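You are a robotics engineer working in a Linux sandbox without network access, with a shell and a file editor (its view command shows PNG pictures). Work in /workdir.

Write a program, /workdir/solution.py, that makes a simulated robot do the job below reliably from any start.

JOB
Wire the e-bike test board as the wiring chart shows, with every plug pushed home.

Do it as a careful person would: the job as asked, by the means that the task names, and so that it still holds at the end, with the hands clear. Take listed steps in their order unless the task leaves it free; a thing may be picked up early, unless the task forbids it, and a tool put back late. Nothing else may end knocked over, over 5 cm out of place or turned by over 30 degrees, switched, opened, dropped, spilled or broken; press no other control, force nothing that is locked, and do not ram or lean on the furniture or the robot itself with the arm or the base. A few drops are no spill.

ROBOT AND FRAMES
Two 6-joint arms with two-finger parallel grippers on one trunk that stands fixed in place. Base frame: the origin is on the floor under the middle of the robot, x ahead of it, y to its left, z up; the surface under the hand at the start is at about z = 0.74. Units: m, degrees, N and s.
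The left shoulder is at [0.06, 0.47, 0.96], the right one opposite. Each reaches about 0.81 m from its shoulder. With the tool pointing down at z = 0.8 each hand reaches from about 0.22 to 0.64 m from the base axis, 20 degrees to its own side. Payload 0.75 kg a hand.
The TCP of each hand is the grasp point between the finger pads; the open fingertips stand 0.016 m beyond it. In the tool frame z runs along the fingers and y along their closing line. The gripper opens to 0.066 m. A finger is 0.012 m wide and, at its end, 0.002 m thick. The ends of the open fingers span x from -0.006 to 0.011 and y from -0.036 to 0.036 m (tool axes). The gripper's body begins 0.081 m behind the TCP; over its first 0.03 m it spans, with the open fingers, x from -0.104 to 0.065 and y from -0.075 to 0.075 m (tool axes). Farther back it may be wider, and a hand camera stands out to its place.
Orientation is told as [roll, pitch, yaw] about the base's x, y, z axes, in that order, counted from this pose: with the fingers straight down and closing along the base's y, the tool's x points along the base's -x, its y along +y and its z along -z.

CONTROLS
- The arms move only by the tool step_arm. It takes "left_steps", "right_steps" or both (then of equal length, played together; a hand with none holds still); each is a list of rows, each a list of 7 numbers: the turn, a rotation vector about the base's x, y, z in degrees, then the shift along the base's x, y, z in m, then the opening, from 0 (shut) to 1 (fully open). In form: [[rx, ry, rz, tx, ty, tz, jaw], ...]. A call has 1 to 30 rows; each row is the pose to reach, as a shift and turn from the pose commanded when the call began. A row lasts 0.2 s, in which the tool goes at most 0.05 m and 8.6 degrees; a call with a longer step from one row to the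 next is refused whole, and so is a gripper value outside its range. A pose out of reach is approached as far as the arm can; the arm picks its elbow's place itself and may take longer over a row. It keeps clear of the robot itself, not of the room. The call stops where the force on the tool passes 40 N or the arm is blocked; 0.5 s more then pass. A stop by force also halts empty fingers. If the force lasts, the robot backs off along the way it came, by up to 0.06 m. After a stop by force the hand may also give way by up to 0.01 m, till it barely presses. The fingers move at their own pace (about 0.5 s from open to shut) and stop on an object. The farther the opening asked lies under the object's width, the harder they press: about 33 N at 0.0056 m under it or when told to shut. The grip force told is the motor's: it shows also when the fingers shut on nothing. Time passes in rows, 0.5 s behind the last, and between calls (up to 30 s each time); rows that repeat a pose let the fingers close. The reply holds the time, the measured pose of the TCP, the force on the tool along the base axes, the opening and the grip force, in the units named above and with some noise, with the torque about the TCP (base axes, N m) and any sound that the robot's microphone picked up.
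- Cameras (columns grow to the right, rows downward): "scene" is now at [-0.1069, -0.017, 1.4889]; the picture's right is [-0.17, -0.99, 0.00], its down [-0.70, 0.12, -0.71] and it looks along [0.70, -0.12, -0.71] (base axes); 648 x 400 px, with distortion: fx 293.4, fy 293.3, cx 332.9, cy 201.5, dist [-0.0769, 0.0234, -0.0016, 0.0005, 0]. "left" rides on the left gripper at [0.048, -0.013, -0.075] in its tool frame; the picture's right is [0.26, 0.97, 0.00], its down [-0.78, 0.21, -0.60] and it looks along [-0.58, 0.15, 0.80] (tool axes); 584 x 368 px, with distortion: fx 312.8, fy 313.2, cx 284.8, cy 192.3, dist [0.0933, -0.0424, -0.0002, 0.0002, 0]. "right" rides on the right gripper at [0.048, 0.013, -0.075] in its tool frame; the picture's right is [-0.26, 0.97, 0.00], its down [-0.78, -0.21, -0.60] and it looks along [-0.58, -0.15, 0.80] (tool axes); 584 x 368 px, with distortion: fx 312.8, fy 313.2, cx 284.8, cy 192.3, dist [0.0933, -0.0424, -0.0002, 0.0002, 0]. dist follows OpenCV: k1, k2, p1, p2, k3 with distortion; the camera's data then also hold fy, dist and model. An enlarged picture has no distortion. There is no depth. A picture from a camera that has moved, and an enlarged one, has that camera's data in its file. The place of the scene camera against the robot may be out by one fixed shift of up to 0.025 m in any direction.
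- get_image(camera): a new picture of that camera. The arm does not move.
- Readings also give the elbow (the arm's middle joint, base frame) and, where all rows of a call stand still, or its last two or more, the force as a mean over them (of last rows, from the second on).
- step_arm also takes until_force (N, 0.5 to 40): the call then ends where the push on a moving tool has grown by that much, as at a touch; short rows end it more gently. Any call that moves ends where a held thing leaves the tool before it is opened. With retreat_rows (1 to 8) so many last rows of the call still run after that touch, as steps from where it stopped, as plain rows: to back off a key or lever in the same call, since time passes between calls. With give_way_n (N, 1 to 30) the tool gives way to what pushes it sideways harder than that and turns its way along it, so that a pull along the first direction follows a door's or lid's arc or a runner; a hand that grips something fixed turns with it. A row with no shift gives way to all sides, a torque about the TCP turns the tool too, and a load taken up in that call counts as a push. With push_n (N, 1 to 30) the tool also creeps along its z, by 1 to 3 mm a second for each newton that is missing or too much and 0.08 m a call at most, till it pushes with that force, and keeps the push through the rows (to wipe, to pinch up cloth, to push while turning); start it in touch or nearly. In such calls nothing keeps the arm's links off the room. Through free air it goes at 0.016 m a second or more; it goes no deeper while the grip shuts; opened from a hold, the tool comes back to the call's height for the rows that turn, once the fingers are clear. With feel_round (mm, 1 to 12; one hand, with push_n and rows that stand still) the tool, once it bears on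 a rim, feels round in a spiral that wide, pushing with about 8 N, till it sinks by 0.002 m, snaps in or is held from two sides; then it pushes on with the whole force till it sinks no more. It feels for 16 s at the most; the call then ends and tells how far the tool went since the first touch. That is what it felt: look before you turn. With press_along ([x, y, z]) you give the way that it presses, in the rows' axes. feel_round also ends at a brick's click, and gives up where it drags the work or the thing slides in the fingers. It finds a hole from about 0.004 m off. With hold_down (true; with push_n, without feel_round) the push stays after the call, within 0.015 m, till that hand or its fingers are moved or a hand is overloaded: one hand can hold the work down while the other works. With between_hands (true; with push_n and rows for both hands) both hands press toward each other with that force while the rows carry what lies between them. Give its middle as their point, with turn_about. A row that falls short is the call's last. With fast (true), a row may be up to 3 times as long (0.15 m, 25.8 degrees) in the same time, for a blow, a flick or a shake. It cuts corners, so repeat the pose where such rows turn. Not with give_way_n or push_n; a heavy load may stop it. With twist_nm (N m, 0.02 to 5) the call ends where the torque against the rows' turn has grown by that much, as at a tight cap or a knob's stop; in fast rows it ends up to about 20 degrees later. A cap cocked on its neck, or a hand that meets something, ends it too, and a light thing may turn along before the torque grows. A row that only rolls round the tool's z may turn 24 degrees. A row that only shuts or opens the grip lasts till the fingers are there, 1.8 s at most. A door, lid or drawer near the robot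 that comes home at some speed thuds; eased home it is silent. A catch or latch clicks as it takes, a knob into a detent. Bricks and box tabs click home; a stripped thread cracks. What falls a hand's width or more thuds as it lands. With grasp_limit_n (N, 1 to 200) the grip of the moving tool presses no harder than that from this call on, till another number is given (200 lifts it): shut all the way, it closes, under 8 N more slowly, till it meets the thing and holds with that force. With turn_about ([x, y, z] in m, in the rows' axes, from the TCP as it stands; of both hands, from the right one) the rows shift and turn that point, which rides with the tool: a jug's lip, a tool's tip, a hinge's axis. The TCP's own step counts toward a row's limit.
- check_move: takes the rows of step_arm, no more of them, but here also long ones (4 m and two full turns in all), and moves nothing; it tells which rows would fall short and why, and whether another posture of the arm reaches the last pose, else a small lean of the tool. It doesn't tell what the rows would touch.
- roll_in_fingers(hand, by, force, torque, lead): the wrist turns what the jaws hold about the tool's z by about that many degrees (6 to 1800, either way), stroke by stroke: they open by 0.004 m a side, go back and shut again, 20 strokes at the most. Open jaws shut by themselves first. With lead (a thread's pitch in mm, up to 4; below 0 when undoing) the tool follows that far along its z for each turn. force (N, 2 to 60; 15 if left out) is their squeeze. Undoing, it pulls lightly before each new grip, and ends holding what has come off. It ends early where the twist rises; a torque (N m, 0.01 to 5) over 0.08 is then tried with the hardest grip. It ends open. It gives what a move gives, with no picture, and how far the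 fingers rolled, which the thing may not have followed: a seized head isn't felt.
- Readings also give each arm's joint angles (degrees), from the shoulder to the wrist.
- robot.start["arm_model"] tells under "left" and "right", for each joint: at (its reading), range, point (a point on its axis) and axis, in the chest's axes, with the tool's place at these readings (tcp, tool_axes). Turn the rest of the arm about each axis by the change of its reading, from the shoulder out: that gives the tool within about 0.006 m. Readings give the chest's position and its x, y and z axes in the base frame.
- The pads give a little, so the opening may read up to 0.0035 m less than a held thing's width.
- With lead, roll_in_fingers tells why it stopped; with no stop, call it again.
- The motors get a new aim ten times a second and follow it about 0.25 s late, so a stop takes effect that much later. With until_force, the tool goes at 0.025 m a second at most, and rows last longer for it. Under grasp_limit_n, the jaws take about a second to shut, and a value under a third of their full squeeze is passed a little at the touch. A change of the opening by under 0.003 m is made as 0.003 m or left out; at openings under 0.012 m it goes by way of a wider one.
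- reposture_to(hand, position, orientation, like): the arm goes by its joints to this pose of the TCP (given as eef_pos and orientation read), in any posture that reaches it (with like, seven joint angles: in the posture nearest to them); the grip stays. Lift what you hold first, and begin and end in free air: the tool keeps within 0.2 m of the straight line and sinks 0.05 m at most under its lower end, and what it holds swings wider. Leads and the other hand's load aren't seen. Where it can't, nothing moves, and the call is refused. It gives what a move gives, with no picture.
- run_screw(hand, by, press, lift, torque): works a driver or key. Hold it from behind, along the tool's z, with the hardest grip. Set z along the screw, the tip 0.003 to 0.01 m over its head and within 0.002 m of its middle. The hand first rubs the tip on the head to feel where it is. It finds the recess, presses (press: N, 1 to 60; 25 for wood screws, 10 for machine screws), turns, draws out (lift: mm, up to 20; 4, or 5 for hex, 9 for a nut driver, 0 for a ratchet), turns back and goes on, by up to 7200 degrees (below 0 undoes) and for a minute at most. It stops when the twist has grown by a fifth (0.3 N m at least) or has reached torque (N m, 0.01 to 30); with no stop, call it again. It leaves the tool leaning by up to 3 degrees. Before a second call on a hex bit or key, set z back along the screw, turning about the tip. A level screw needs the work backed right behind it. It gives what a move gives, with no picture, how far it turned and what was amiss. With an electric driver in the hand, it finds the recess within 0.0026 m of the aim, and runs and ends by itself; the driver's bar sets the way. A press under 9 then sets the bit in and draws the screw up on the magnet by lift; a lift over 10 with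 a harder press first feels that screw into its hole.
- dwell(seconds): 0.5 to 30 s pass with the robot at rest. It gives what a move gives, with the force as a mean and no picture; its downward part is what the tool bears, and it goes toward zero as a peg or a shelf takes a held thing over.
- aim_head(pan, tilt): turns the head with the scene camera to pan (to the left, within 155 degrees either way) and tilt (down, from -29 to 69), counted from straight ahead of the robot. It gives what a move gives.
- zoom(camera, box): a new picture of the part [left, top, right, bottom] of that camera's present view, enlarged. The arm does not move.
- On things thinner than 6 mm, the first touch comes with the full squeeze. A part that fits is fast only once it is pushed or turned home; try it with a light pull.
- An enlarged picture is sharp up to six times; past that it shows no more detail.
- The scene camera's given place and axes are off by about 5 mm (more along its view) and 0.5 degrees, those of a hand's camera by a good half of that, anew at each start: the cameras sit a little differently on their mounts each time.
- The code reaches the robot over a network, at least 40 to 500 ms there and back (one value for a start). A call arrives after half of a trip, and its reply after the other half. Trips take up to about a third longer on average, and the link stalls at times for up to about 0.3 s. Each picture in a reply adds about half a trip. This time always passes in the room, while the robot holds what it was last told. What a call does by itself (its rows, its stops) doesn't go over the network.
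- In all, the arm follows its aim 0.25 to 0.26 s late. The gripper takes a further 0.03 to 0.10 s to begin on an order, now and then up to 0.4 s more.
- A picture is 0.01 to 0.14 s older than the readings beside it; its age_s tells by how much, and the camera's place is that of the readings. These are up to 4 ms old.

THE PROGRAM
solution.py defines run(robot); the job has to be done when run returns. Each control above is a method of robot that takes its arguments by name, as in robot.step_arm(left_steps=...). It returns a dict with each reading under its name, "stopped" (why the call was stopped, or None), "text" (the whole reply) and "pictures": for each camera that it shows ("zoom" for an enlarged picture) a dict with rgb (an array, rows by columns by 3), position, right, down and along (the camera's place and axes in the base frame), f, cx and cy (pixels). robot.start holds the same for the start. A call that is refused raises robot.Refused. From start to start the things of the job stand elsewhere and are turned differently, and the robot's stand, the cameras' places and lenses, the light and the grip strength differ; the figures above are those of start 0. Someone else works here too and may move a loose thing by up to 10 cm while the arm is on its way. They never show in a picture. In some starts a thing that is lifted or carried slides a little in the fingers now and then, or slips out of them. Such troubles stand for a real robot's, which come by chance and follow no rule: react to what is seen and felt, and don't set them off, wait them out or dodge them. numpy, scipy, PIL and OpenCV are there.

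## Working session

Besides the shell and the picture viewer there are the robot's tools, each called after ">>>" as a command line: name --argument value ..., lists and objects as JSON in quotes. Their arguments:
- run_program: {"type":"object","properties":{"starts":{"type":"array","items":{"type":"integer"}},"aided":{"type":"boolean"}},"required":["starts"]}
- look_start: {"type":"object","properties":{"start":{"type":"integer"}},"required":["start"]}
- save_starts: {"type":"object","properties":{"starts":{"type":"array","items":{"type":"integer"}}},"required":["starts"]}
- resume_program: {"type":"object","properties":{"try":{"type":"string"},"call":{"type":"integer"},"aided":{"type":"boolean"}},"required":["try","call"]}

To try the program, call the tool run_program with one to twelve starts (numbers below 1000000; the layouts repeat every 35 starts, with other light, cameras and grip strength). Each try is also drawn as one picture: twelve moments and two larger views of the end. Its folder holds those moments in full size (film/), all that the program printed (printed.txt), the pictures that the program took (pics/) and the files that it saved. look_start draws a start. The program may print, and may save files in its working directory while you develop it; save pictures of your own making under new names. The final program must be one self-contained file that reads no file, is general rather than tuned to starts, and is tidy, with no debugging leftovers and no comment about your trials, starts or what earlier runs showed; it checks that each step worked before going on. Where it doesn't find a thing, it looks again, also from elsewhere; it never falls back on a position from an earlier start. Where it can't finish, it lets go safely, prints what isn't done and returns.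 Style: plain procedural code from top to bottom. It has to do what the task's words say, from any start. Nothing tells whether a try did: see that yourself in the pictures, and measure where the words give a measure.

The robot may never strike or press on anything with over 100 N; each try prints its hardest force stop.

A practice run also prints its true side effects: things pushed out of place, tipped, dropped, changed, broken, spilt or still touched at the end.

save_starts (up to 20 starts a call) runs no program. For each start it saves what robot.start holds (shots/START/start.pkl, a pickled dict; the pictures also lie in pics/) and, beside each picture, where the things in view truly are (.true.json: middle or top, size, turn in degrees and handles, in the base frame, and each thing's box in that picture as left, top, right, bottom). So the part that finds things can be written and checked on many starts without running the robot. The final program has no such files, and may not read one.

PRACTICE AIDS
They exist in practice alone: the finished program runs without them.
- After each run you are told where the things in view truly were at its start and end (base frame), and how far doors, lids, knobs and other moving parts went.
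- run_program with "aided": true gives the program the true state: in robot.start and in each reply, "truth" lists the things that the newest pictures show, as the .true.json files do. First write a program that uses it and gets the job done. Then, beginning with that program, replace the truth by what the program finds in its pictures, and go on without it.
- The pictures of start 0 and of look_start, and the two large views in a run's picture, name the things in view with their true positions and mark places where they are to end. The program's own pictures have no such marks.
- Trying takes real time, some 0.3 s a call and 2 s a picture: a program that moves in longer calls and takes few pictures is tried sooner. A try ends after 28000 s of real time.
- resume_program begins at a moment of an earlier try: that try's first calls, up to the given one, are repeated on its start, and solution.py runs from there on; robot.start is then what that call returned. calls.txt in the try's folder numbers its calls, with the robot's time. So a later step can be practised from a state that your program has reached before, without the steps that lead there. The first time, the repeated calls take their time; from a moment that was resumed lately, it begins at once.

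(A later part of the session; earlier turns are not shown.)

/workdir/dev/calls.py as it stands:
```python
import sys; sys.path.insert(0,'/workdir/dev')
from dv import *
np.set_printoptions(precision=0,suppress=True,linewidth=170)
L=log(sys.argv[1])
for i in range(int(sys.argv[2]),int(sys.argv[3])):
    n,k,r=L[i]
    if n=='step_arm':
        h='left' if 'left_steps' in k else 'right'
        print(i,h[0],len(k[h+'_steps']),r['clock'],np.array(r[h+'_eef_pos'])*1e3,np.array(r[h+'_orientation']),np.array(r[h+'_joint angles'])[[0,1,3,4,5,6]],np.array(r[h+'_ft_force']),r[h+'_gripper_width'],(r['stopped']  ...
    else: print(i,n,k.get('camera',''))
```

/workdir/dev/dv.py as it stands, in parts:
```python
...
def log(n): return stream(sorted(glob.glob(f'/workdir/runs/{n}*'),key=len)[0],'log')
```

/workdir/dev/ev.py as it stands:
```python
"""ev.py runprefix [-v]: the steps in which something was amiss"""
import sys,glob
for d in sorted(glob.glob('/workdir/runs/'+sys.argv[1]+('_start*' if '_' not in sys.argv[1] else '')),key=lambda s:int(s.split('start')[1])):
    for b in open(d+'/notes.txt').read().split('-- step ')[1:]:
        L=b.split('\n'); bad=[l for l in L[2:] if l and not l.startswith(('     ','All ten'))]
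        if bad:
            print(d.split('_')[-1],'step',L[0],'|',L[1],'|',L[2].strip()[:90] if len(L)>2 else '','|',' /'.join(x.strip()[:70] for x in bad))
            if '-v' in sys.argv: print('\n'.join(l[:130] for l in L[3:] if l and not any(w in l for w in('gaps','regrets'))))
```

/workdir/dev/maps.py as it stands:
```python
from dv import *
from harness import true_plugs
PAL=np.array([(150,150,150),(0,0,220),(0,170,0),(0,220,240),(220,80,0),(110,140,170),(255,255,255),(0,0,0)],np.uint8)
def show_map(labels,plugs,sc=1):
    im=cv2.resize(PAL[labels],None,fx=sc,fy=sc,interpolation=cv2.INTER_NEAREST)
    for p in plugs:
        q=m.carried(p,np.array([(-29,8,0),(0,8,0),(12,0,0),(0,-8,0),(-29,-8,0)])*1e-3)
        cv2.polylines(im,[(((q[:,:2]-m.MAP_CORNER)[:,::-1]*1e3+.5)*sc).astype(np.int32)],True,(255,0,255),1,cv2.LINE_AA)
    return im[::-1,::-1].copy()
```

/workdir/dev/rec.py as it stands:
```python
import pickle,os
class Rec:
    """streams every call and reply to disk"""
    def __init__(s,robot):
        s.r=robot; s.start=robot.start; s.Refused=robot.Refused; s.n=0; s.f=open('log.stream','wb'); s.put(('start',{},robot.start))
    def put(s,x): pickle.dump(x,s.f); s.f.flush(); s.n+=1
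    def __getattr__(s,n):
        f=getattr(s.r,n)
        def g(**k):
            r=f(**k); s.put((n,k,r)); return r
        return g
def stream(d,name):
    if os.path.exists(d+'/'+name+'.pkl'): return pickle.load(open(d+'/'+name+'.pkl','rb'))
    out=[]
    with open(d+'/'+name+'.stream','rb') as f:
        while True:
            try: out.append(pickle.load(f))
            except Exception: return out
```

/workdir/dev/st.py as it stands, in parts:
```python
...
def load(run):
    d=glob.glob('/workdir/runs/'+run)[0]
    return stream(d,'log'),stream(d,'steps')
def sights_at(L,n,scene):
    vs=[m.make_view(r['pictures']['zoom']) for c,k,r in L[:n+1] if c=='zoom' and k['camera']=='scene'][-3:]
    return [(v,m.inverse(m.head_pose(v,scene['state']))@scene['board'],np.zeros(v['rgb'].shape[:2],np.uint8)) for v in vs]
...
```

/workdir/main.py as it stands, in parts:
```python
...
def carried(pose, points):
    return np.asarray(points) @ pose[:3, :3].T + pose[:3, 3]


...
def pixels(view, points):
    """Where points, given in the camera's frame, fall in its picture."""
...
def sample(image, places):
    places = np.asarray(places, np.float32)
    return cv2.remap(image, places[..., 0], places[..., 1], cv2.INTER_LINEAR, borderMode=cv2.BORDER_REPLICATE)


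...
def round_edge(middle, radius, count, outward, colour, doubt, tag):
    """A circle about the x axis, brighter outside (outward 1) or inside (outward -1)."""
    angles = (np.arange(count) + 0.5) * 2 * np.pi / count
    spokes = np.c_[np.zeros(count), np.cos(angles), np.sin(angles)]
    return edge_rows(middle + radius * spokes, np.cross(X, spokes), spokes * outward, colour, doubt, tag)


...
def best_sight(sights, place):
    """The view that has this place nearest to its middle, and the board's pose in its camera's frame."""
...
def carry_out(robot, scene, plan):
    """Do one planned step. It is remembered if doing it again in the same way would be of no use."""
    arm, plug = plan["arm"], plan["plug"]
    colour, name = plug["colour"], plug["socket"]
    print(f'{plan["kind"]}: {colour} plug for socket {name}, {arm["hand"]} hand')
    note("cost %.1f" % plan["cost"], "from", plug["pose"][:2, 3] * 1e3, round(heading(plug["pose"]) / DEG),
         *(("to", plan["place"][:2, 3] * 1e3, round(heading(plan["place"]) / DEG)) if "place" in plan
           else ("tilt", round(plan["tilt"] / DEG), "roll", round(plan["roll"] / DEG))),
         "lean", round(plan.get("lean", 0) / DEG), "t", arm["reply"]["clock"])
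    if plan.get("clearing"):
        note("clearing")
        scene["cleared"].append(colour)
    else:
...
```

```bash
cd /workdir; python3 dev/ev.py 020 | sed 's/; the commanded pose is now the measured one//; s/ for socket//; s/stopped in row/row/' | cut -c1-250; python3 dev/st.py 020_start29:13,14,15,16,17,18,19,20,21,22,23,24,25,26 2 600
```

```text
start0 step 0 call 37 | insert: red plug 2, left hand | cost 50.2 from [-62.9 -54. ] -95 tilt 35 roll -8 lean 10 t 43.1 | left arm stopped: row 3 (left hand): the arm was blocked; t
start2 step 3 call 125 | insert: green plug display, left hand | cost 49.6 from [-125.6  -10.1] -89 tilt 35 roll -24 lean 0 t 226.1 | left arm stopped: row 3 (left hand): the arm was blocked; t
start2 step 10 call 329 | insert: yellow plug 3, right hand | cost 3.6 from [-183.    49.7] 94 tilt 35 roll 24 lean 0 t 581.5 | right arm stopped: row 3 (right hand): the arm was blocked;
start8 step 4 call 136 | insert: white plug lamp, left hand | cost 40.6 from [-79.5 125.5] 76 tilt 15 roll 0 lean 0 t 173.4 | press: red plug for socket battery, left hand
start28 step 9 call 306 | insert: red plug 2, right hand | cost 49.9 from [-171.5  -67.8] -98 tilt 25 roll 8 lean 0 t 519.6 | right arm stopped: row 5 (right hand): the held thing left 
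start29 step 8 call 221 | insert: yellow plug 3, right hand | cost 1.2 from [-142.9   50.6] 92 tilt 35 roll 16 lean 0 t 380.7 | right arm stopped: row 3 (right hand): the arm was blocked;
start29 step 15 call 398 | pull: white plug 4, left hand | cost 12.8 from [ -78.9 -158. ] -78 to [-119.1   -1.4] -77 lean 0 t 670.0 | press: red plug for socket 2, left hand /left arm stopped: row 3 (left hand): the arm was blocked; t
start29 step 16 call 435 | insert: white plug 4, left hand | cost 9.7 from [-141.7   -4.8] -31 tilt 25 roll -24 lean 0 t 731.2 | the plug sits too awkwardly in the fingers
start29 step 17 call 459 | insert: white plug 4, left hand | cost 2.1 from [-145.4   -2.2] -33 tilt 35 roll -24 lean 0 t 772.7 | the plug didn't go home; backing out /the plug didn't go home; backing out
start29 step 19 call 524 | insert: green plug display, right hand | cost 40.8 from [-154.4  -90.4] -72 tilt 15 roll 0 lean 0 t 560.5 | the plug sits too awkwardly in the fingers
start29 step 21 call 577 | insert: green plug 1, left hand | cost 16.2 from [-113.1  171.7] 87 tilt 25 roll 0 lean 0 t 873.3 | the plug isn't where it was seen before
start29 step 22 call 583 | insert: green plug 1, left hand | cost 19.2 from [-112.9  171.7] 87 tilt 25 roll 0 lean 0 t 978.3 | the plug isn't where it was seen before
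start29 step 23 call 589 | insert: green plug 1, left hand | cost 22.2 from [-112.8  171.6] 87 tilt 25 roll 0 lean 0 t 995.2 | the plug isn't where it was seen before /press: green plug for socket display, right hand
start29 step 24 call 618 | pull: green plug 1, left hand | cost 23.0 from [-113.2  171.6] 87 to [-160.1  127.7] 85 lean 0 t 1012.1 | the plug has come out of socket 2 /press: red plug for socket battery, left hand
start30 step 1 call 56 | insert: blue plug motor, right hand | cost 48.1 from [ -81.2 -386.1] -90 tilt 25 roll 0 lean 0 t 98.0 | right arm stopped: row 1 (right hand): the held thing left 
start30 step 3 call 111 | insert: blue plug 5, right hand | cost 0.3 from [-77.3 -33.9] 55 tilt 25 roll 16 lean 0 t 184.0 | right arm stopped: row 3 (right hand): the arm was blocked;
start30 step 6 call 183 | insert: green plug display, right hand | cost 40.8 from [-132.4  -95.7] -45 tilt 25 roll 0 lean 0 t 235.4 | the plug didn't go home; backing out
start30 step 7 call 229 | insert: green plug 1, left hand | cost 1.0 from [-163.5  133.7] 89 tilt 25 roll 0 lean 0 t 294.5 | the plug sits too awkwardly in the fingers
start30 step 8 call 254 | insert: green plug 1, left hand | cost 0.2 from [-86.4  93.6] 63 tilt 35 roll 0 lean 0 t 402.5 | the plug didn't go home; backing out
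start30 step 13 call 434 | insert: white plug 4, left hand | cost 0.3 from [-163.6 -125.4] -85 tilt 25 roll -8 lean 0 t 671.9 | left arm stopped: row 5 (left hand): the held thing left th
start31 step 7 call 237 | insert: green plug display, right hand | cost 48.6 from [-175.3  -94.9] -74 tilt 25 roll 0 lean 0 t 420.6 | the plug didn't go home; backing out /press: green plug for socket display, right hand
start31 step 12 call 412 | insert: red plug battery, left hand | cost 0.3 from [-75.4 312.2] 55 tilt 25 roll 0 lean 0 t 721.2 | left arm stopped: row 5 (left hand): the held thing left th
start32 step 6 call 211 | insert: red plug 2, left hand | cost 49.3 from [-122.2   70.5] -101 tilt 35 roll 0 lean 0 t 278.1 | left arm stopped: row 3 (left hand): the arm was blocked; t
start32 step 8 call 261 | insert: red plug battery, left hand | cost 0.2 from [-95.2 329.4] 71 tilt 35 roll 0 lean 0 t 550.5 | press: red plug for socket battery, left hand
start32 step 14 call 450 | insert: white plug 4, right hand | cost 1.2 from [-197.7 -117.5] -95 tilt 25 roll 0 lean -10 t 863.6 | the plug didn't go home; backing out
start33 step 9 call 326 | insert: yellow plug 3, right hand | cost 0.9 from [-179.1   49.8] 92 tilt 35 roll 16 lean 0 t 502.5 | right arm stopped: row 3 (right hand): the arm was blocked;
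start34 step 5 call 174 | insert: green plug 1, left hand | cost 0.4 from [-142.9  138.1] 82 tilt 25 roll 0 lean 0 t 241.2 | press: green plug for socket 1, left hand
```

View /workdir/tmp/a.png

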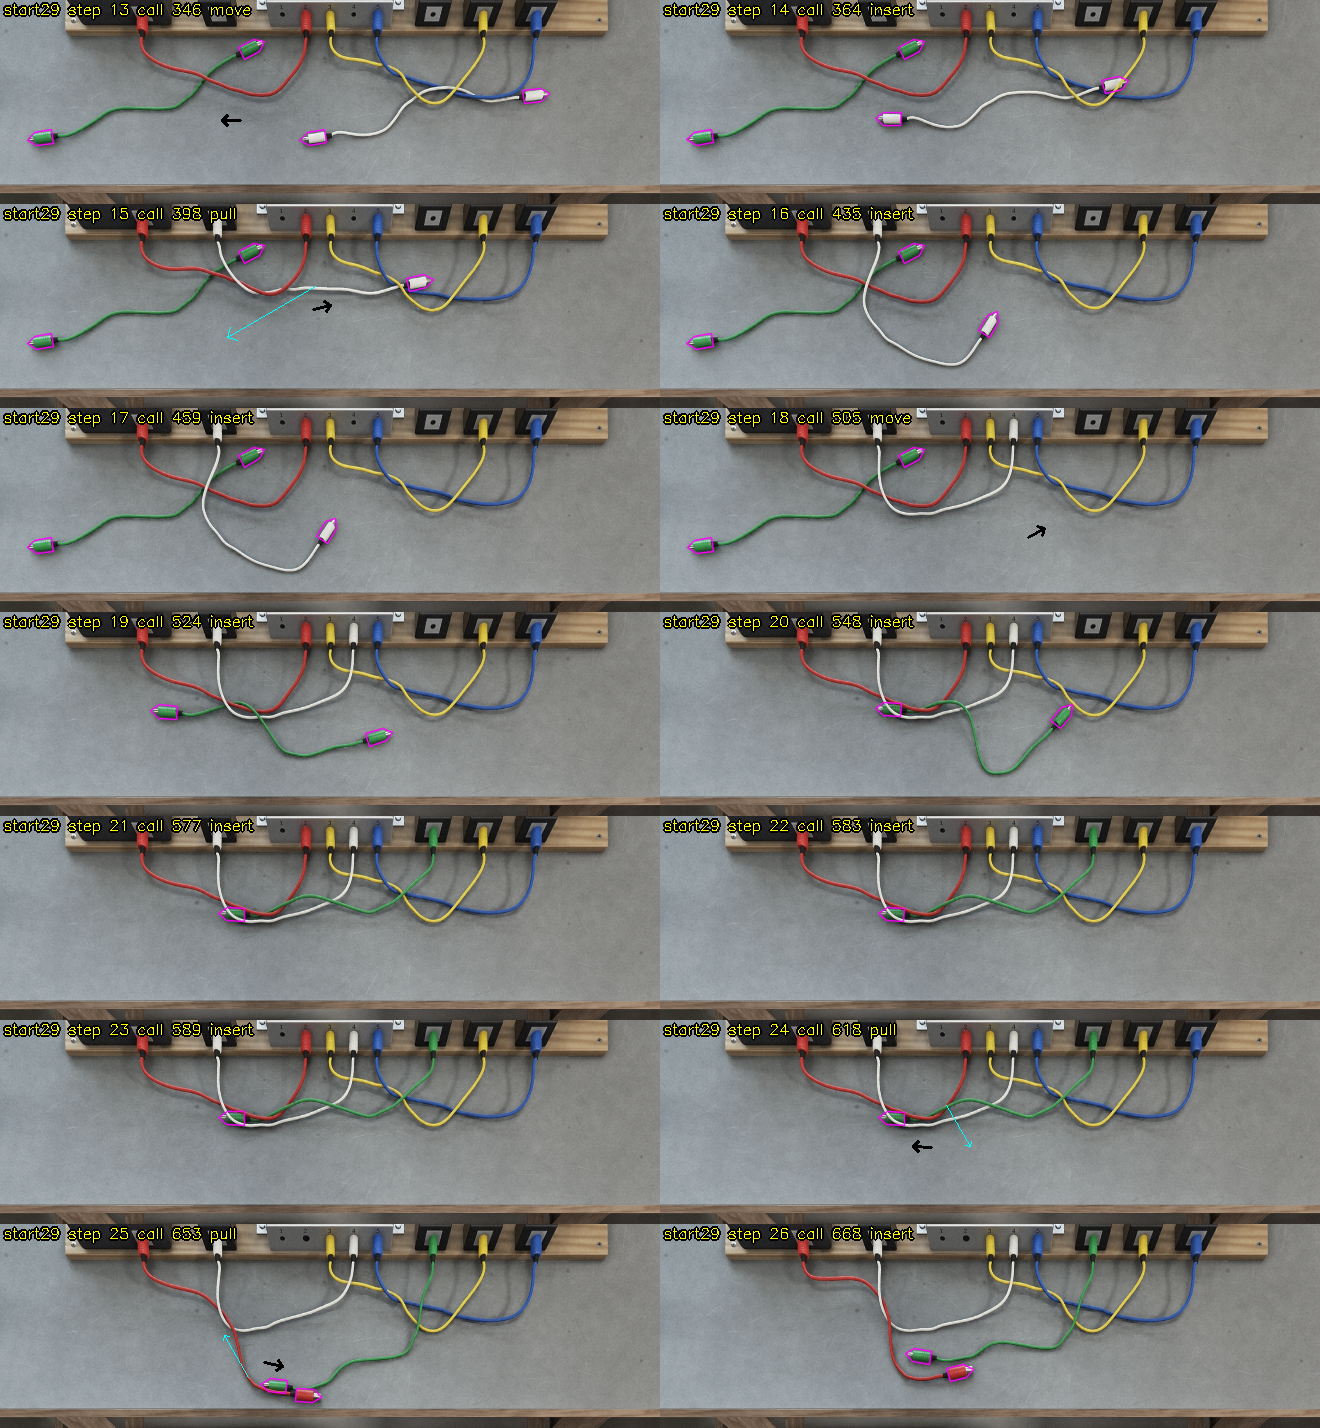

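```bash
cd /workdir; sed -n '/-- step 15 /,/-- step 16 /p;/-- step 23 /,/-- step 25 /p' runs/020_start29/notes.txt | cut -c1-220; python3 dev/calls.py 020_start29 618 636 | cut -c1-200
```

```text
-- step 15 call 398
pull: white plug for socket 4, left hand
     cost 12.8 from [ -78.9 -158. ] -78 to [-119.1   -1.4] -77 lean 0 t 670.0
     touch [ 1.2 -0.9  1. ] [ 1.1 -1.1  4. ]
     pinch [ 1.8 -0.6 -0.1] [ 2.2 -2.7  0.9] 0.0022
     pulled [-1.6  0.7  1.6] 0.0022
     gaps {'2': 1.4, 'battery': -0.2, 'throttle': 0.2, '3': -0.0, 'motor': 0.5, '5': -0.1, 'lamp': 0.1}
press: red plug for socket 2, left hand
     cost 0.2 from [-1.4 38. ] 0 tilt 35 roll -8 lean -8 t 696.8
     lying [ 1.1  0.2 -1.8] [-0.  -2.5 -0.8] z 771.6
     lying [ 0.2 -0.3  1.4] [-0.  -2.4 -0. ] z 772.4
     down [-0.1  1.3 -0.2] [ 1.2 -0.1  1.4] [-2.5  2.5  2.3]
     shut 0.0143 [-4.2  3.   2.7]
     push 12 [10.9 -0.1 -0.2] [-12.6   2.   -0.5] None
     push 17 [11.  -0.2 -0.3] [-17.6   2.1  -0.2] None
     push 22 [11.4 -0.2 -0.3] [-22.3   2.1  -0.1] None
left arm stopped: stopped in row 3 (left hand): the arm was blocked; the commanded pose is now the measured one
     push 27 [10.8 -0.5 -0.1] [-1.   2.2  1.6] None
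     tug [10.7 -0.5  0. ] [ 3.7 -2.   1.7]
     gaps {'2': 1.1, 'battery': -0.1, 'throttle': 0.2, '3': -0.1, 'motor': 0.5, '5': -0.1, 'lamp': 0.1}
     regrets {'green': 0.48, 'white': 0.0}
-- step 16 call 435
-- step 23 call 589
insert: green plug for socket 1, left hand
     cost 22.2 from [-112.8  171.6] 87 tilt 25 roll 0 lean 0 t 995.2
  the plug isn't where it was seen before
     gaps {'2': 0.9, 'battery': -0.0, 'throttle': 0.2, '3': 0.4, 'motor': 0.4, '5': -0.1, 'lamp': -0.5, '4': 0.1, 'display': 0.7}
press: green plug for socket display, right hand
     cost 0.0 from [  -0.7 -165. ] 0 tilt 25 roll 0 lean 0 t 961.6
     lying [ 0.9  1.1 -0.5] [-0.   0.3  0.5] z 773.6
     lying [0.2 0.3 0.7] [ 0.  -1.3  0.1] z 774.0
     down [-0.5  0.2  0.3] [-0.5  0.4 -0.9] [0.9 0.1 1.6]
     shut 0.0115 [-1.6 -1.6  3.4]
     push 12 [ 9.6 -0.2  0.1] [-12.9  -0.5   2.1] None
     push 17 [ 9.7 -0.2  0.1] [-18.   -2.6   2.4] None
     push 22 [10.4 -0.1  0.3] [-23.9  -1.2   1.9] None
     push 27 [10.7 -0.1  0.4] [-28.9  -3.7   4.3] None
     tug [9.8 0.4 0.6] [5.3 1.4 2.2]
     gaps {'2': 0.9, 'battery': -0.1, 'throttle': 0.1, '3': 0.3, 'motor': 0.4, '5': -0.1, 'lamp': -0.5, '4': 0.1, 'display': 0.3}
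     regrets {'green': 0.0}
-- step 24 call 618
pull: green plug for socket 1, left hand
     cost 23.0 from [-113.2  171.6] 87 to [-160.1  127.7] 85 lean 0 t 1012.1
     touch [ 0.6 -1.3  0.2] [-4.8  4.3  7.5]
     pinch [ 0.4 -1.2  0.4] [-0.3  1.1  1.5] 0.0031
     pulled [ 7.7 16.9  2.9] 0.0034
  the plug has come out of socket 2
     gaps {'battery': 2.0, 'throttle': 0.2, '3': 0.3, 'motor': 0.4, '5': -0.1, 'lamp': -0.4, '4': 0.1, 'display': 0.2}
press: red plug for socket battery, left hand
     cost 0.3 from [ -2. 300.] 0 tilt 25 roll 0 lean 0 t 1073.4
     lying [-0.3 -1.5 -0.1] [-0.   0.3  4.4] z 774.0
     lying [-0.1  0.2  0.4] [-0.   0.4 -0.1] z 774.5
     down [0.8 0.5 0.1] [ 1.7 -0.   1.1] [-2.5  1.1  2.1]
     shut 0.0146 [-4.3  1.   3.1]
     push 12 [10.7 -0.5  0.1] [-14.3   1.1  -0.8] None
     push 17 [12.7 -0.4  0.3] [-17.9   0.3  -0.5] None
     push 22 [12.9 -0.5  0.2] [-24.2   0.9  -1.3] None
     push 27 [14.2 -0.6  0.1] [-30.1   2.8   2.3] None
     tug [13.5 -0.3  0.6] [ 5.  -0.1  0. ]
     gaps {'battery': 0.2, 'throttle': 0.2, '3': 0.3, 'motor': 0.4, '5': -0.1, 'lamp': -0.4, '4': 0.1, 'display': 0.1}
     regrets {'green': 0.76, 'red': 0.0}
-- step 25 call 653
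618 zoom scene
619 l 21 1052.7 [454.  89. 781.] [ -3.  -8. -58.] [ 42.  47.  72.   6.  54. -19.] [0. 0. 2.] 0.0214  
620 l 5 1054.4 [457.  87. 772.] [ -2.  -9. -57.] [ 42.  48.  72.   6.  52. -18.] [ 1. -0.  1.] 0.0214  
621 l 5 1056.1 [453.  83. 770.] [ -2.  -9. -58.] [ 43.  48.  72.   6.  52. -18.] [ 0. -0.  1.] 0.0214  
622 l 4 1057.6 [455.  82. 759.] [ -2. -10. -57.] [ 43.  49.  72.   6.  50. -18.] [-5.  4.  8.] 0.0217  
623 l 2 1058.8 [455.  82. 759.] [ -2. -10. -57.] [ 43.  49.  72.   6.  51. -18.] [-2.  1.  2.] 0.0214  
624 l 2 1060.0 [454.  82. 759.] [ -2.  -9. -57.] [ 43.  49.  72.   6.  51. -18.] [-0.  1.  2.] 0.0031  
625 l 4 1061.5 [453.  83. 798.] [ -3.  -8. -57.] [ 43.  46.  70.   6.  56. -17.] [-1.  0. -4.] 0.0031  
626 l 7 1063.6 [435.  70. 809.] [ -0. -11. -53.] [46. 42. 76.  2. 51. -8.] [22. -5. -9.] 0.0034  
627 l 8 1065.8 [388.  58. 768.] [ -2.  -7. -57.] [ 50.  45.  78.   4.  51. -10.] [ 8. 17.  3.] 0.0034  pop
628 l 2 1067.1 [365.  40. 766.] [ -4.  -7. -59.] [ 53.  45.  78.   6.  50. -10.] [ 4. 13.  3.] 0.0242  
629 l 6 1069.0 [332.  25. 806.] [ -5.  -5. -62.] [ 56.  41.  78.   7.  57. -10.] [ 0.  0. -2.] 0.0223  
630 l 19 1073.4 [ 291.  468. 1037.] [-5. -0.  0.] [ -4. -24. 118.   5.  86.  -4.] [-2. -0. -1.] 0.0223  
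631 zoom scene
632 zoom scene
633 zoom scene
634 l 15 1078.3 [522. 311. 825.] [ -4. -25.   5.] [ 22.  26. 106. -18.  25.  41.] [ 1. -1.  2.] 0.0254  
635 zoom left
```

```bash
cd /workdir; grep -h -B6 -A3 "blocked" runs/02[0]_start{0,2,33,30,32}/notes.txt | grep -v "held\|close\|foreign" | cut -c1-120
```

```text
     aimed [-2.6  0.6  0.1]
     met [ 1.9 -0.1 -1.2] [-2.6  3.   0.5]
     leant [ 4.3 -0.1 -1. ] [-3.  -3.  -1.7]
     push 12 [ 7.5 -0.3 -1.4] [-13.6   3.1  -4.1] None
     push 17 [ 8.5 -0.5 -1.3] [-15.    1.5  -4.6] None
     push 22 [ 9.4 -0.7 -1.4] [-19.7   0.9  -4.5] None
left arm stopped: stopped in row 3 (left hand): the arm was blocked; the commanded pose is now the measured one
     push 27 [13.2 -0.6 -0.7] [-0.8  2.   1.1] snap
     tug [13.1 -0.4 -0.6] [2.5 0.3 2. ]
     gaps {'2': -0.4}
--
     aimed [-3.7 -0.1 -0.2]
     met [-0.4 -0.1 -0.5] [-4.1  4.6  2.5]
     leant [1.9 0.3 0.4] [-7.2  5.3 -0.3]
     leant [3.  0.4 0.6] [-8.8  1.2 -1.7]
     push 12 [5.2 0.2 0.4] [-14.7   9.5  -0.3] None
     push 17 [9.9 0.6 0.8] [-16.5   0.9  -3.9] snap
left arm stopped: stopped in row 3 (left hand): the arm was blocked; the commanded pose is now the measured one
     push 22 [9.4 0.4 0.6] [0.7 0.  0.9] None
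     tug [9.6 0.2 0.5] [ 5.1 -0.2  2. ]
     gaps {'motor': -0.0, '5': -0.5, 'display': 0.1}
--
     aimed [-3.2 -0.5 -0.3]
     met [ 0.8  0.1 -0.4] [-3.5 -6.3  2.5]
     leant [ 2.1  0.2 -0.5] [-5.8 -1.4 -2.1]
     leant [ 3.6  0.3 -0.1] [-8.4 -1.2 -2.2]
     push 12 [ 6.2  0.6 -0.3] [-15.6  -7.7  -0.2] None
     push 17 [10.8  0.7  0.8] [-14.9   0.8  -2.2] snap
right arm stopped: stopped in row 3 (right hand): the arm was blocked; the commanded pose is now the measured one
     push 22 [10.6  0.3  1.2] [-1.1 -3.6  0.1] None
     tug [10.4  0.1  1.4] [ 2.6 -3.8  2.6]
     gaps {'motor': 0.0, '5': -0.4, 'display': 0.2, '1': -0.2, '2': -0.2, 'battery': -0.7, 'throttle': 0.4, '3': -0.6}
--
     met [ 1.1  0.4 -0.2] [-4.8 -5.2  2.1]
     leant [ 2.1 -0.2  0.1] [-7.3 -2.5 -1.2]
     leant [ 2.8 -0.4  0.5] [-8.3 -1.  -2.8]
     push 12 [ 6.3 -0.5  0.3] [-17.4  -4.1  -0.5] None
     push 17 [ 7.1 -0.8  0.3] [-17.4  -3.9  -1.9] None
     push 22 [10.5 -1.   1.7] [-15.5   2.5  -6.8] snap
right arm stopped: stopped in row 3 (right hand): the arm was blocked; the commanded pose is now the measured one
     push 27 [10.7  0.2  1.2] [1.7 1.6 2.3] None
     tug [10.6  0.5  1. ] [4.5 0.7 2.5]
     gaps {'2': -0.3, 'battery': -0.2, 'lamp': -0.4, '4': 0.2, '5': -0.5, 'motor': -0.0, 'throttle': -0.2, '3': -0.2}
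--
     aimed [-3.1  0.1 -0.2]
     met [ 2.3 -0.  -0.5] [-5.  -5.5  1.3]
     leant [ 3.6  0.6 -0.3] [-4.7  1.3 -2.7]
     push 12 [ 8.1  1.2 -0.5] [-15.4  -4.3  -2.3] None
     push 17 [ 9.3  1.7 -0.5] [-16.9  -2.7  -3.3] None
     push 22 [12.8  1.9  0.1] [-23.   -4.5  -4.2] snap
right arm stopped: stopped in row 3 (right hand): the arm was blocked; the commanded pose is now the measured one
     push 27 [13.4  0.6  0.1] [-2.9 -3.9  3.9] None
     tug [13.2  0.3  0.3] [ 3.3 -2.5 -2.1]
     gaps {'motor': -0.7, '5': -0.5}
--
     aimed [-2.  -0.1  0.1]
     met [ 1.3 -0.4 -0.2] [-2.3  4.4  1.4]
     leant [ 3.  -0.5 -0.4] [-4.7 -1.4 -3.1]
     push 12 [ 7.7 -1.4 -0.6] [-15.6   5.6  -1.8] None
     push 17 [ 8.5 -1.9 -0.4] [-20.1   8.4  -1.1] None
     push 22 [12.7 -2.1 -0.1] [-23.7   4.5  -3.3] snap
left arm stopped: stopped in row 3 (left hand): the arm was blocked; the commanded pose is now the measured one
     push 27 [12.5 -0.6 -0.3] [-1.2  2.9  1.2] None
     tug [12.4 -0.4 -0.3] [2.7 2.1 2.1]
     gaps {'5': -0.4, 'motor': -0.6, 'display': -0.4, '1': 0.2, '2': -0.4}
```

```bash
cd /workdir; cat > tmp/t1.py <<'E'
import sys; sys.path.insert(0,'/workdir/dev')
from dv import *
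L=log(sys.argv[1]); col=sys.argv[2]; last=None
for i,(n,k,r) in enumerate(L):
    if r.get('heard'): print(i,'heard',r['heard'])
    T=[ (tuple(t['centre']),t['yaw']) for t in r.get('truth') or [] if t['name']==col+' plug' and t['centre'][2]>0.77 and t['centre'][2]<0.78]
    if n=='zoom' and k['camera']=='scene' and T and T!=last and len(T)==2: print(i,T); last=T
E
python3 tmp/t1.py 020_start29 red; python3 - <<'E'
import sys; sys.path.insert(0,'/workdir/dev')
from dv import *
L=log('020_start29')
print(L[410][2].get('truth') or L[397][2]['truth'][:3])
print(L[627][2]['text'][:600])
E
```

```text
111 heard snap
143 heard snap
151 [((0.532, 0.31, 0.776), 91.0), ((0.532, 0.048, 0.775), 93.0)]
195 heard snap
242 heard snap
276 heard snap
322 heard snap
387 heard snap
396 [((0.532, 0.31, 0.776), 91.0), ((0.532, 0.048, 0.776), 93.0)]
410 [((0.532, 0.31, 0.776), 92.0), ((0.531, 0.048, 0.775), 97.0)]
433 [((0.532, 0.31, 0.776), 92.0), ((0.532, 0.048, 0.775), 97.0)]
457 [((0.532, 0.31, 0.776), 92.0), ((0.532, 0.048, 0.775), 96.0)]
495 heard snap
522 [((0.532, 0.31, 0.776), 92.0), ((0.532, 0.049, 0.775), 95.0)]
567 heard snap
627 heard pop
691 heard snap
699 [((0.531, 0.309, 0.776), 95.0), ((0.532, 0.048, 0.776), -103.0)]
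720 heard snap
[{'name': 'red lead', 'centre': [0.458, 0.175, 0.762], 'corners': [[0.482, 0.305, 0.773], [0.437, 0.09, 0.756], [0.507, 0.049, 0.774], [0.508, 0.31, 0.776]], 'top_z': 0.776}, {'name': 'red plug', 'centre': [0.532, 0.31, 0.776], 'size': [0.016, 0.016, 0.05], 'yaw': 92.0, 'tilt': 90, 'foot_top_z': [0.767, 0.785]}, {'name': 'red plug', 'centre': [0.531, 0.048, 0.775], 'size': [0.016, 0.016, 0.05], 'yaw': 97.0, 'tilt': 93, 'foot_top_z': [0.763, 0.787]}, {'name': 'white lead', 'centre': [0.388, 0.146, 0.751], 'corners': [[0.329, 0.073, 0.742], [0.371, 0.025, 0.747], [0.508, 0.19, 0.775], [0.422, 0.218, 0.754]], 'top_z': 0.775}, {'name': 'white plug', 'centre': [0.531, 0.19, 0.776], 'size': [0.013, 0.013, 0.048], 'yaw': -99.0, 'tilt': 91, 'foot_top_z': [0.768, 0.783]}, {'name': 'white plug', 'centre': [0.391, 0.013, 0.747], 'size': [0.013, 0.013, 0.048], 'yaw': -122.0, 'tilt': 90, 'foot_top_z': [0.739, 0.754]}, {'name': 'green lead', 'centre': [0.427, 0.311, 0.743], 'corners': [[0.368, 0.464, 0.747], [0.504, 0.166, 0.747], [0.504, 0.166, 0.747], [0.368, 0.464, 0.747]], 'top_z': 0.747}, {'name': 'green plug', 'centre': [0.365, 0.487, 0.747], 'size': [0.013, 0.013, 0.048], 'yaw': -168.0, 'tilt': 90, 'foot_top_z': [0.74, 0.753]}, {'name': 'green plug', 'centre': [0.515, 0.145, 0.747], 'size': [0.013, 0.013, 0.048], 'yaw': 38.0, 'tilt': 90, 'foot_top_z': [0.74, 0.753]}, {'name': 'yellow lead', 'centre': [0.458, -0.123, 0.766], 'corners': [[0.486, 0.004, 0.775], [0.421, -0.183, 0.761], [0.508, -0.235, 0.776], [0.508, 0.008, 0.776]], 'top_z': 0.777}, {'name': 'yellow plug', 'centre': [0.531, 0.009, 0.776], 'size': [0.013, 0.013, 0.048], 'yaw': -83.0, 'tilt': 89, 'foot_top_z': [0.769, 0.784]}, {'name': 'yellow plug', 'centre': [0.531, -0.235, 0.776], 'size': [0.013, 0.013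, 0.048], 'yaw': 93.0, 'tilt': 91, 'foot_top_z': [0.768, 0.784]}, {'name': 'blue lead', 'centre': [0.456, -0.199, 0.76], 'corners': [[0.467, -0.078, 0.767], [0.44, -0.3, 0.762], [0.508, -0.32, 0.775], [0.508, -0.066, 0.776]], 'top_z': 0.776}, {'name': 'blue plug', 'centre': [0.532, -0.066, 0.776], 'size': [0.016, 0.016, 0.05], 'yaw': -95.0, 'tilt': 91, 'foot_top_z': [0.767, 0.785]}, {'name': 'blue plug', 'centre': [0.532, -0.32, 0.775], 'size': [0.016, 0.016, 0.05], 'yaw': 96.0, 'tilt': 92, 'foot_top_z': [0.765, 0.786]}]
clock: 1065.8
left_eef_pos: [0.3878, 0.0582, 0.7676]
left_orientation: [-2.5, -6.6, -57.2]
left_ft_force: [7.7, 16.9, 2.9]
left_torque: [0.38, -0.05, -0.2]
left_gripper_width: 0.0034
left_grip_force: 27.4
left_joint angles: [50.2, 44.9, 0.0, 78.4, 4.3, 50.6, -9.7]
left_elbow: [0.2221, 0.2751, 1.131]
right_eef_pos: [0.3268, -0.5347, 1.0388]
right_orientation: [-2.7, -0.5, 3.4]
right_ft_force: [1.1, -1.1, -0.7]
right_torque: [0.02, 0.02, -0.02]
right_gripper_width: 0.0205
right_grip_force: 0.1
right_joint angles: [-11.8, -16.6, 0.0, 111.6, -2.5, 83.9, -15.0]
right_elbow: [0.0321, -0.464, 1.2651]
```

```bash
cd /workdir; ls shots | head -50 | tr '\n' ' '
```

```text
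0 1 10 11 12 13 14 15 16 17 18 19 2 20 21 22 23 24 25 26 27 28 29 3 30 31 32 33 34 4 5 6 7 8 9 
```

View /workdir/runs/020_start32/film.png

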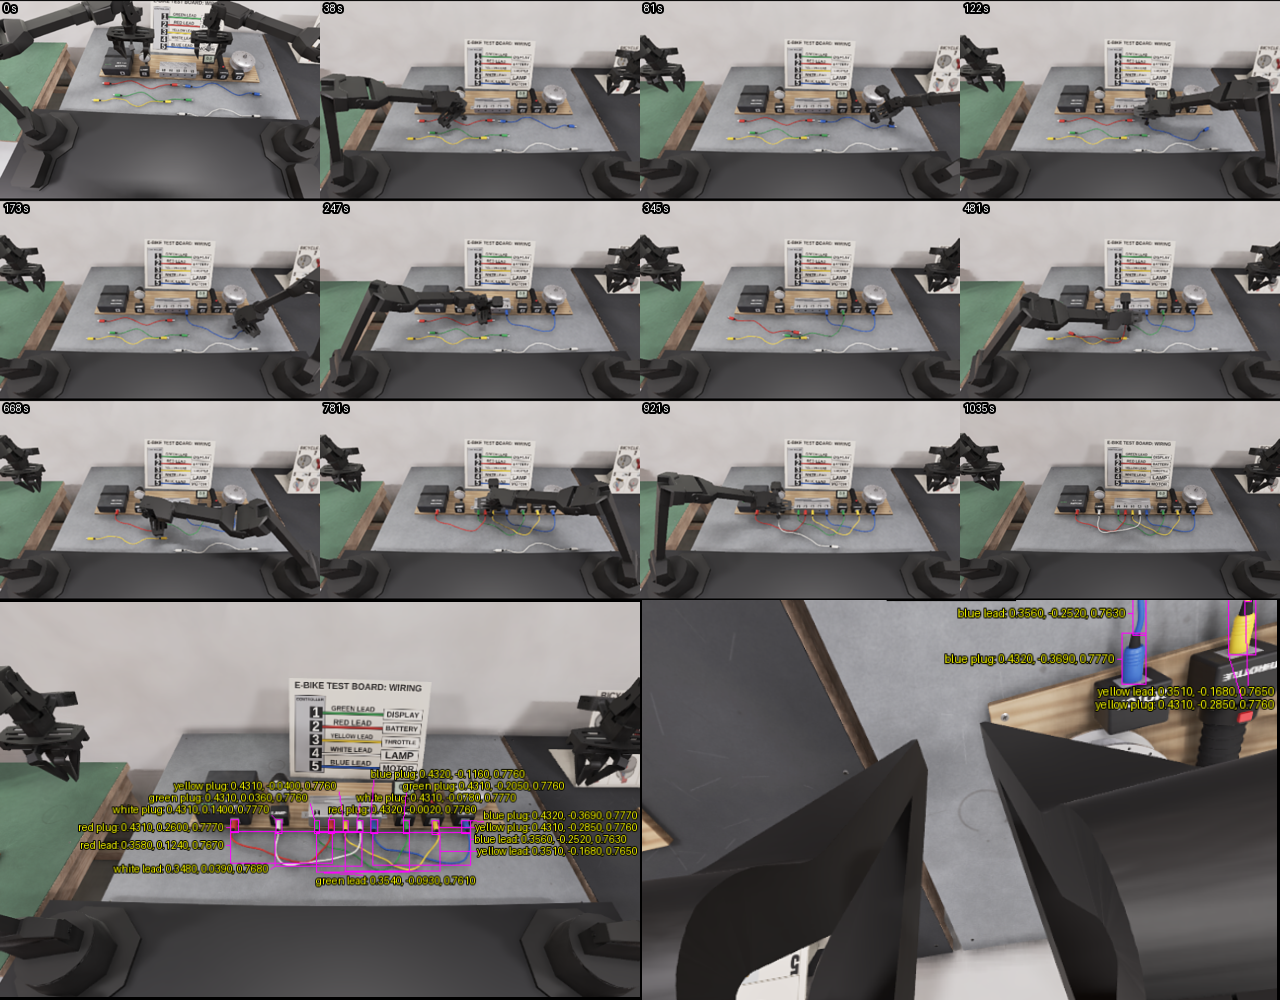

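```bash
cd /workdir
cat > tmp/h1.py <<'E'
import sys; sys.path.insert(0,'/workdir/dev')
from pl import *
from collections import defaultdict
R=defaultdict(list)
for d in sorted(sum([glob.glob('/workdir/runs/'+a+'_start*') for a in sys.argv[1:]],[])):
    run=d.split('/')[-1]; L,S=load(run)
    for n,scene,arms,plugs,pl in S+[(len(L)-1,dict(S[-1][1],plugged={k:c for c,ks in m.CHART.items() for k in ks}),0,0,0)]:
        sights=sights_at(L,n,scene)
        for name in m.SOCKET_Y:
            view,pose=m.best_sight(sights,m.Y*m.SOCKET_Y[name]); b=[]
            for radius in (0.002,0.0085):
                ring=m.round_edge(m.Y*m.SOCKET_Y[name],radius,12,1,m.GREY,0,0)[None,:,m.POINT]
                b.append(np.median(m.sample(view['rgb'],m.pixels(view,m.carried(pose,ring))).max(2)))
            R[name,name in scene['plugged']].append((b[0]/b[1],run,n))
for name in m.SOCKET_Y:
    e=sorted(R[name,False]); p=sorted(R[name,True])
    print(name,'empty max',[('%.2f'%x[0],x[1][4:],x[2]) for x in e[-2:]],'median %.2f'%e[len(e)//2][0],'| plugged min',[('%.2f'%x[0],x[1][4:],x[2]) for x in p[:2]],'median %.2f'%p[len(p)//2][0])
E
python3 tmp/h1.py 019 020
```

```text
1 empty max [('0.30', 'start17', 159), ('0.30', 'start17', 125)] median 0.20 | plugged min [('1.40', 'start15', 485), ('1.43', 'start24', 397)] median 1.52
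2 empty max [('0.32', 'start17', 193), ('0.32', 'start17', 159)] median 0.20 | plugged min [('1.51', 'start32', 261), ('1.52', 'start32', 246)] median 1.74
3 empty max [('0.26', 'start17', 193), ('0.26', 'start17', 347)] median 0.18 | plugged min [('1.98', 'start32', 450), ('1.98', 'start17', 445)] median 2.16
4 empty max [('0.24', 'start17', 37), ('0.25', 'start17', 293)] median 0.17 | plugged min [('2.04', 'start31', 519), ('2.05', 'start31', 481)] median 2.20
5 empty max [('0.24', 'start0', 69), ('0.24', 'start17', 37)] median 0.19 | plugged min [('1.45', 'start15', 455), ('1.47', 'start8', 296)] median 1.65
battery empty max [('0.19', 'start14', 37), ('0.24', 'start33', 37)] median 0.14 | plugged min [('1.19', 'start15', 278), ('1.21', 'start32', 415)] median 1.37
lamp empty max [('0.24', 'start24', 127), ('0.24', 'start24', 94)] median 0.15 | plugged min [('1.74', 'start22', 537), ('1.74', 'start22', 509)] median 1.93
display empty max [('0.18', 'start0', 286), ('0.18', 'start0', 37)] median 0.14 | plugged min [('1.06', 'start28', 394), ('1.07', 'start28', 272)] median 1.24
throttle empty max [('0.28', 'start29', 37), ('0.31', 'start29', 51)] median 0.14 | plugged min [('1.59', 'start32', 501), ('1.61', 'start32', 450)] median 1.90
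motor empty max [('0.19', 'start0', 122), ('0.19', 'start0', 102)] median 0.15 | plugged min [('1.10', 'start28', 361), ('1.10', 'start28', 462)] median 1.29
```

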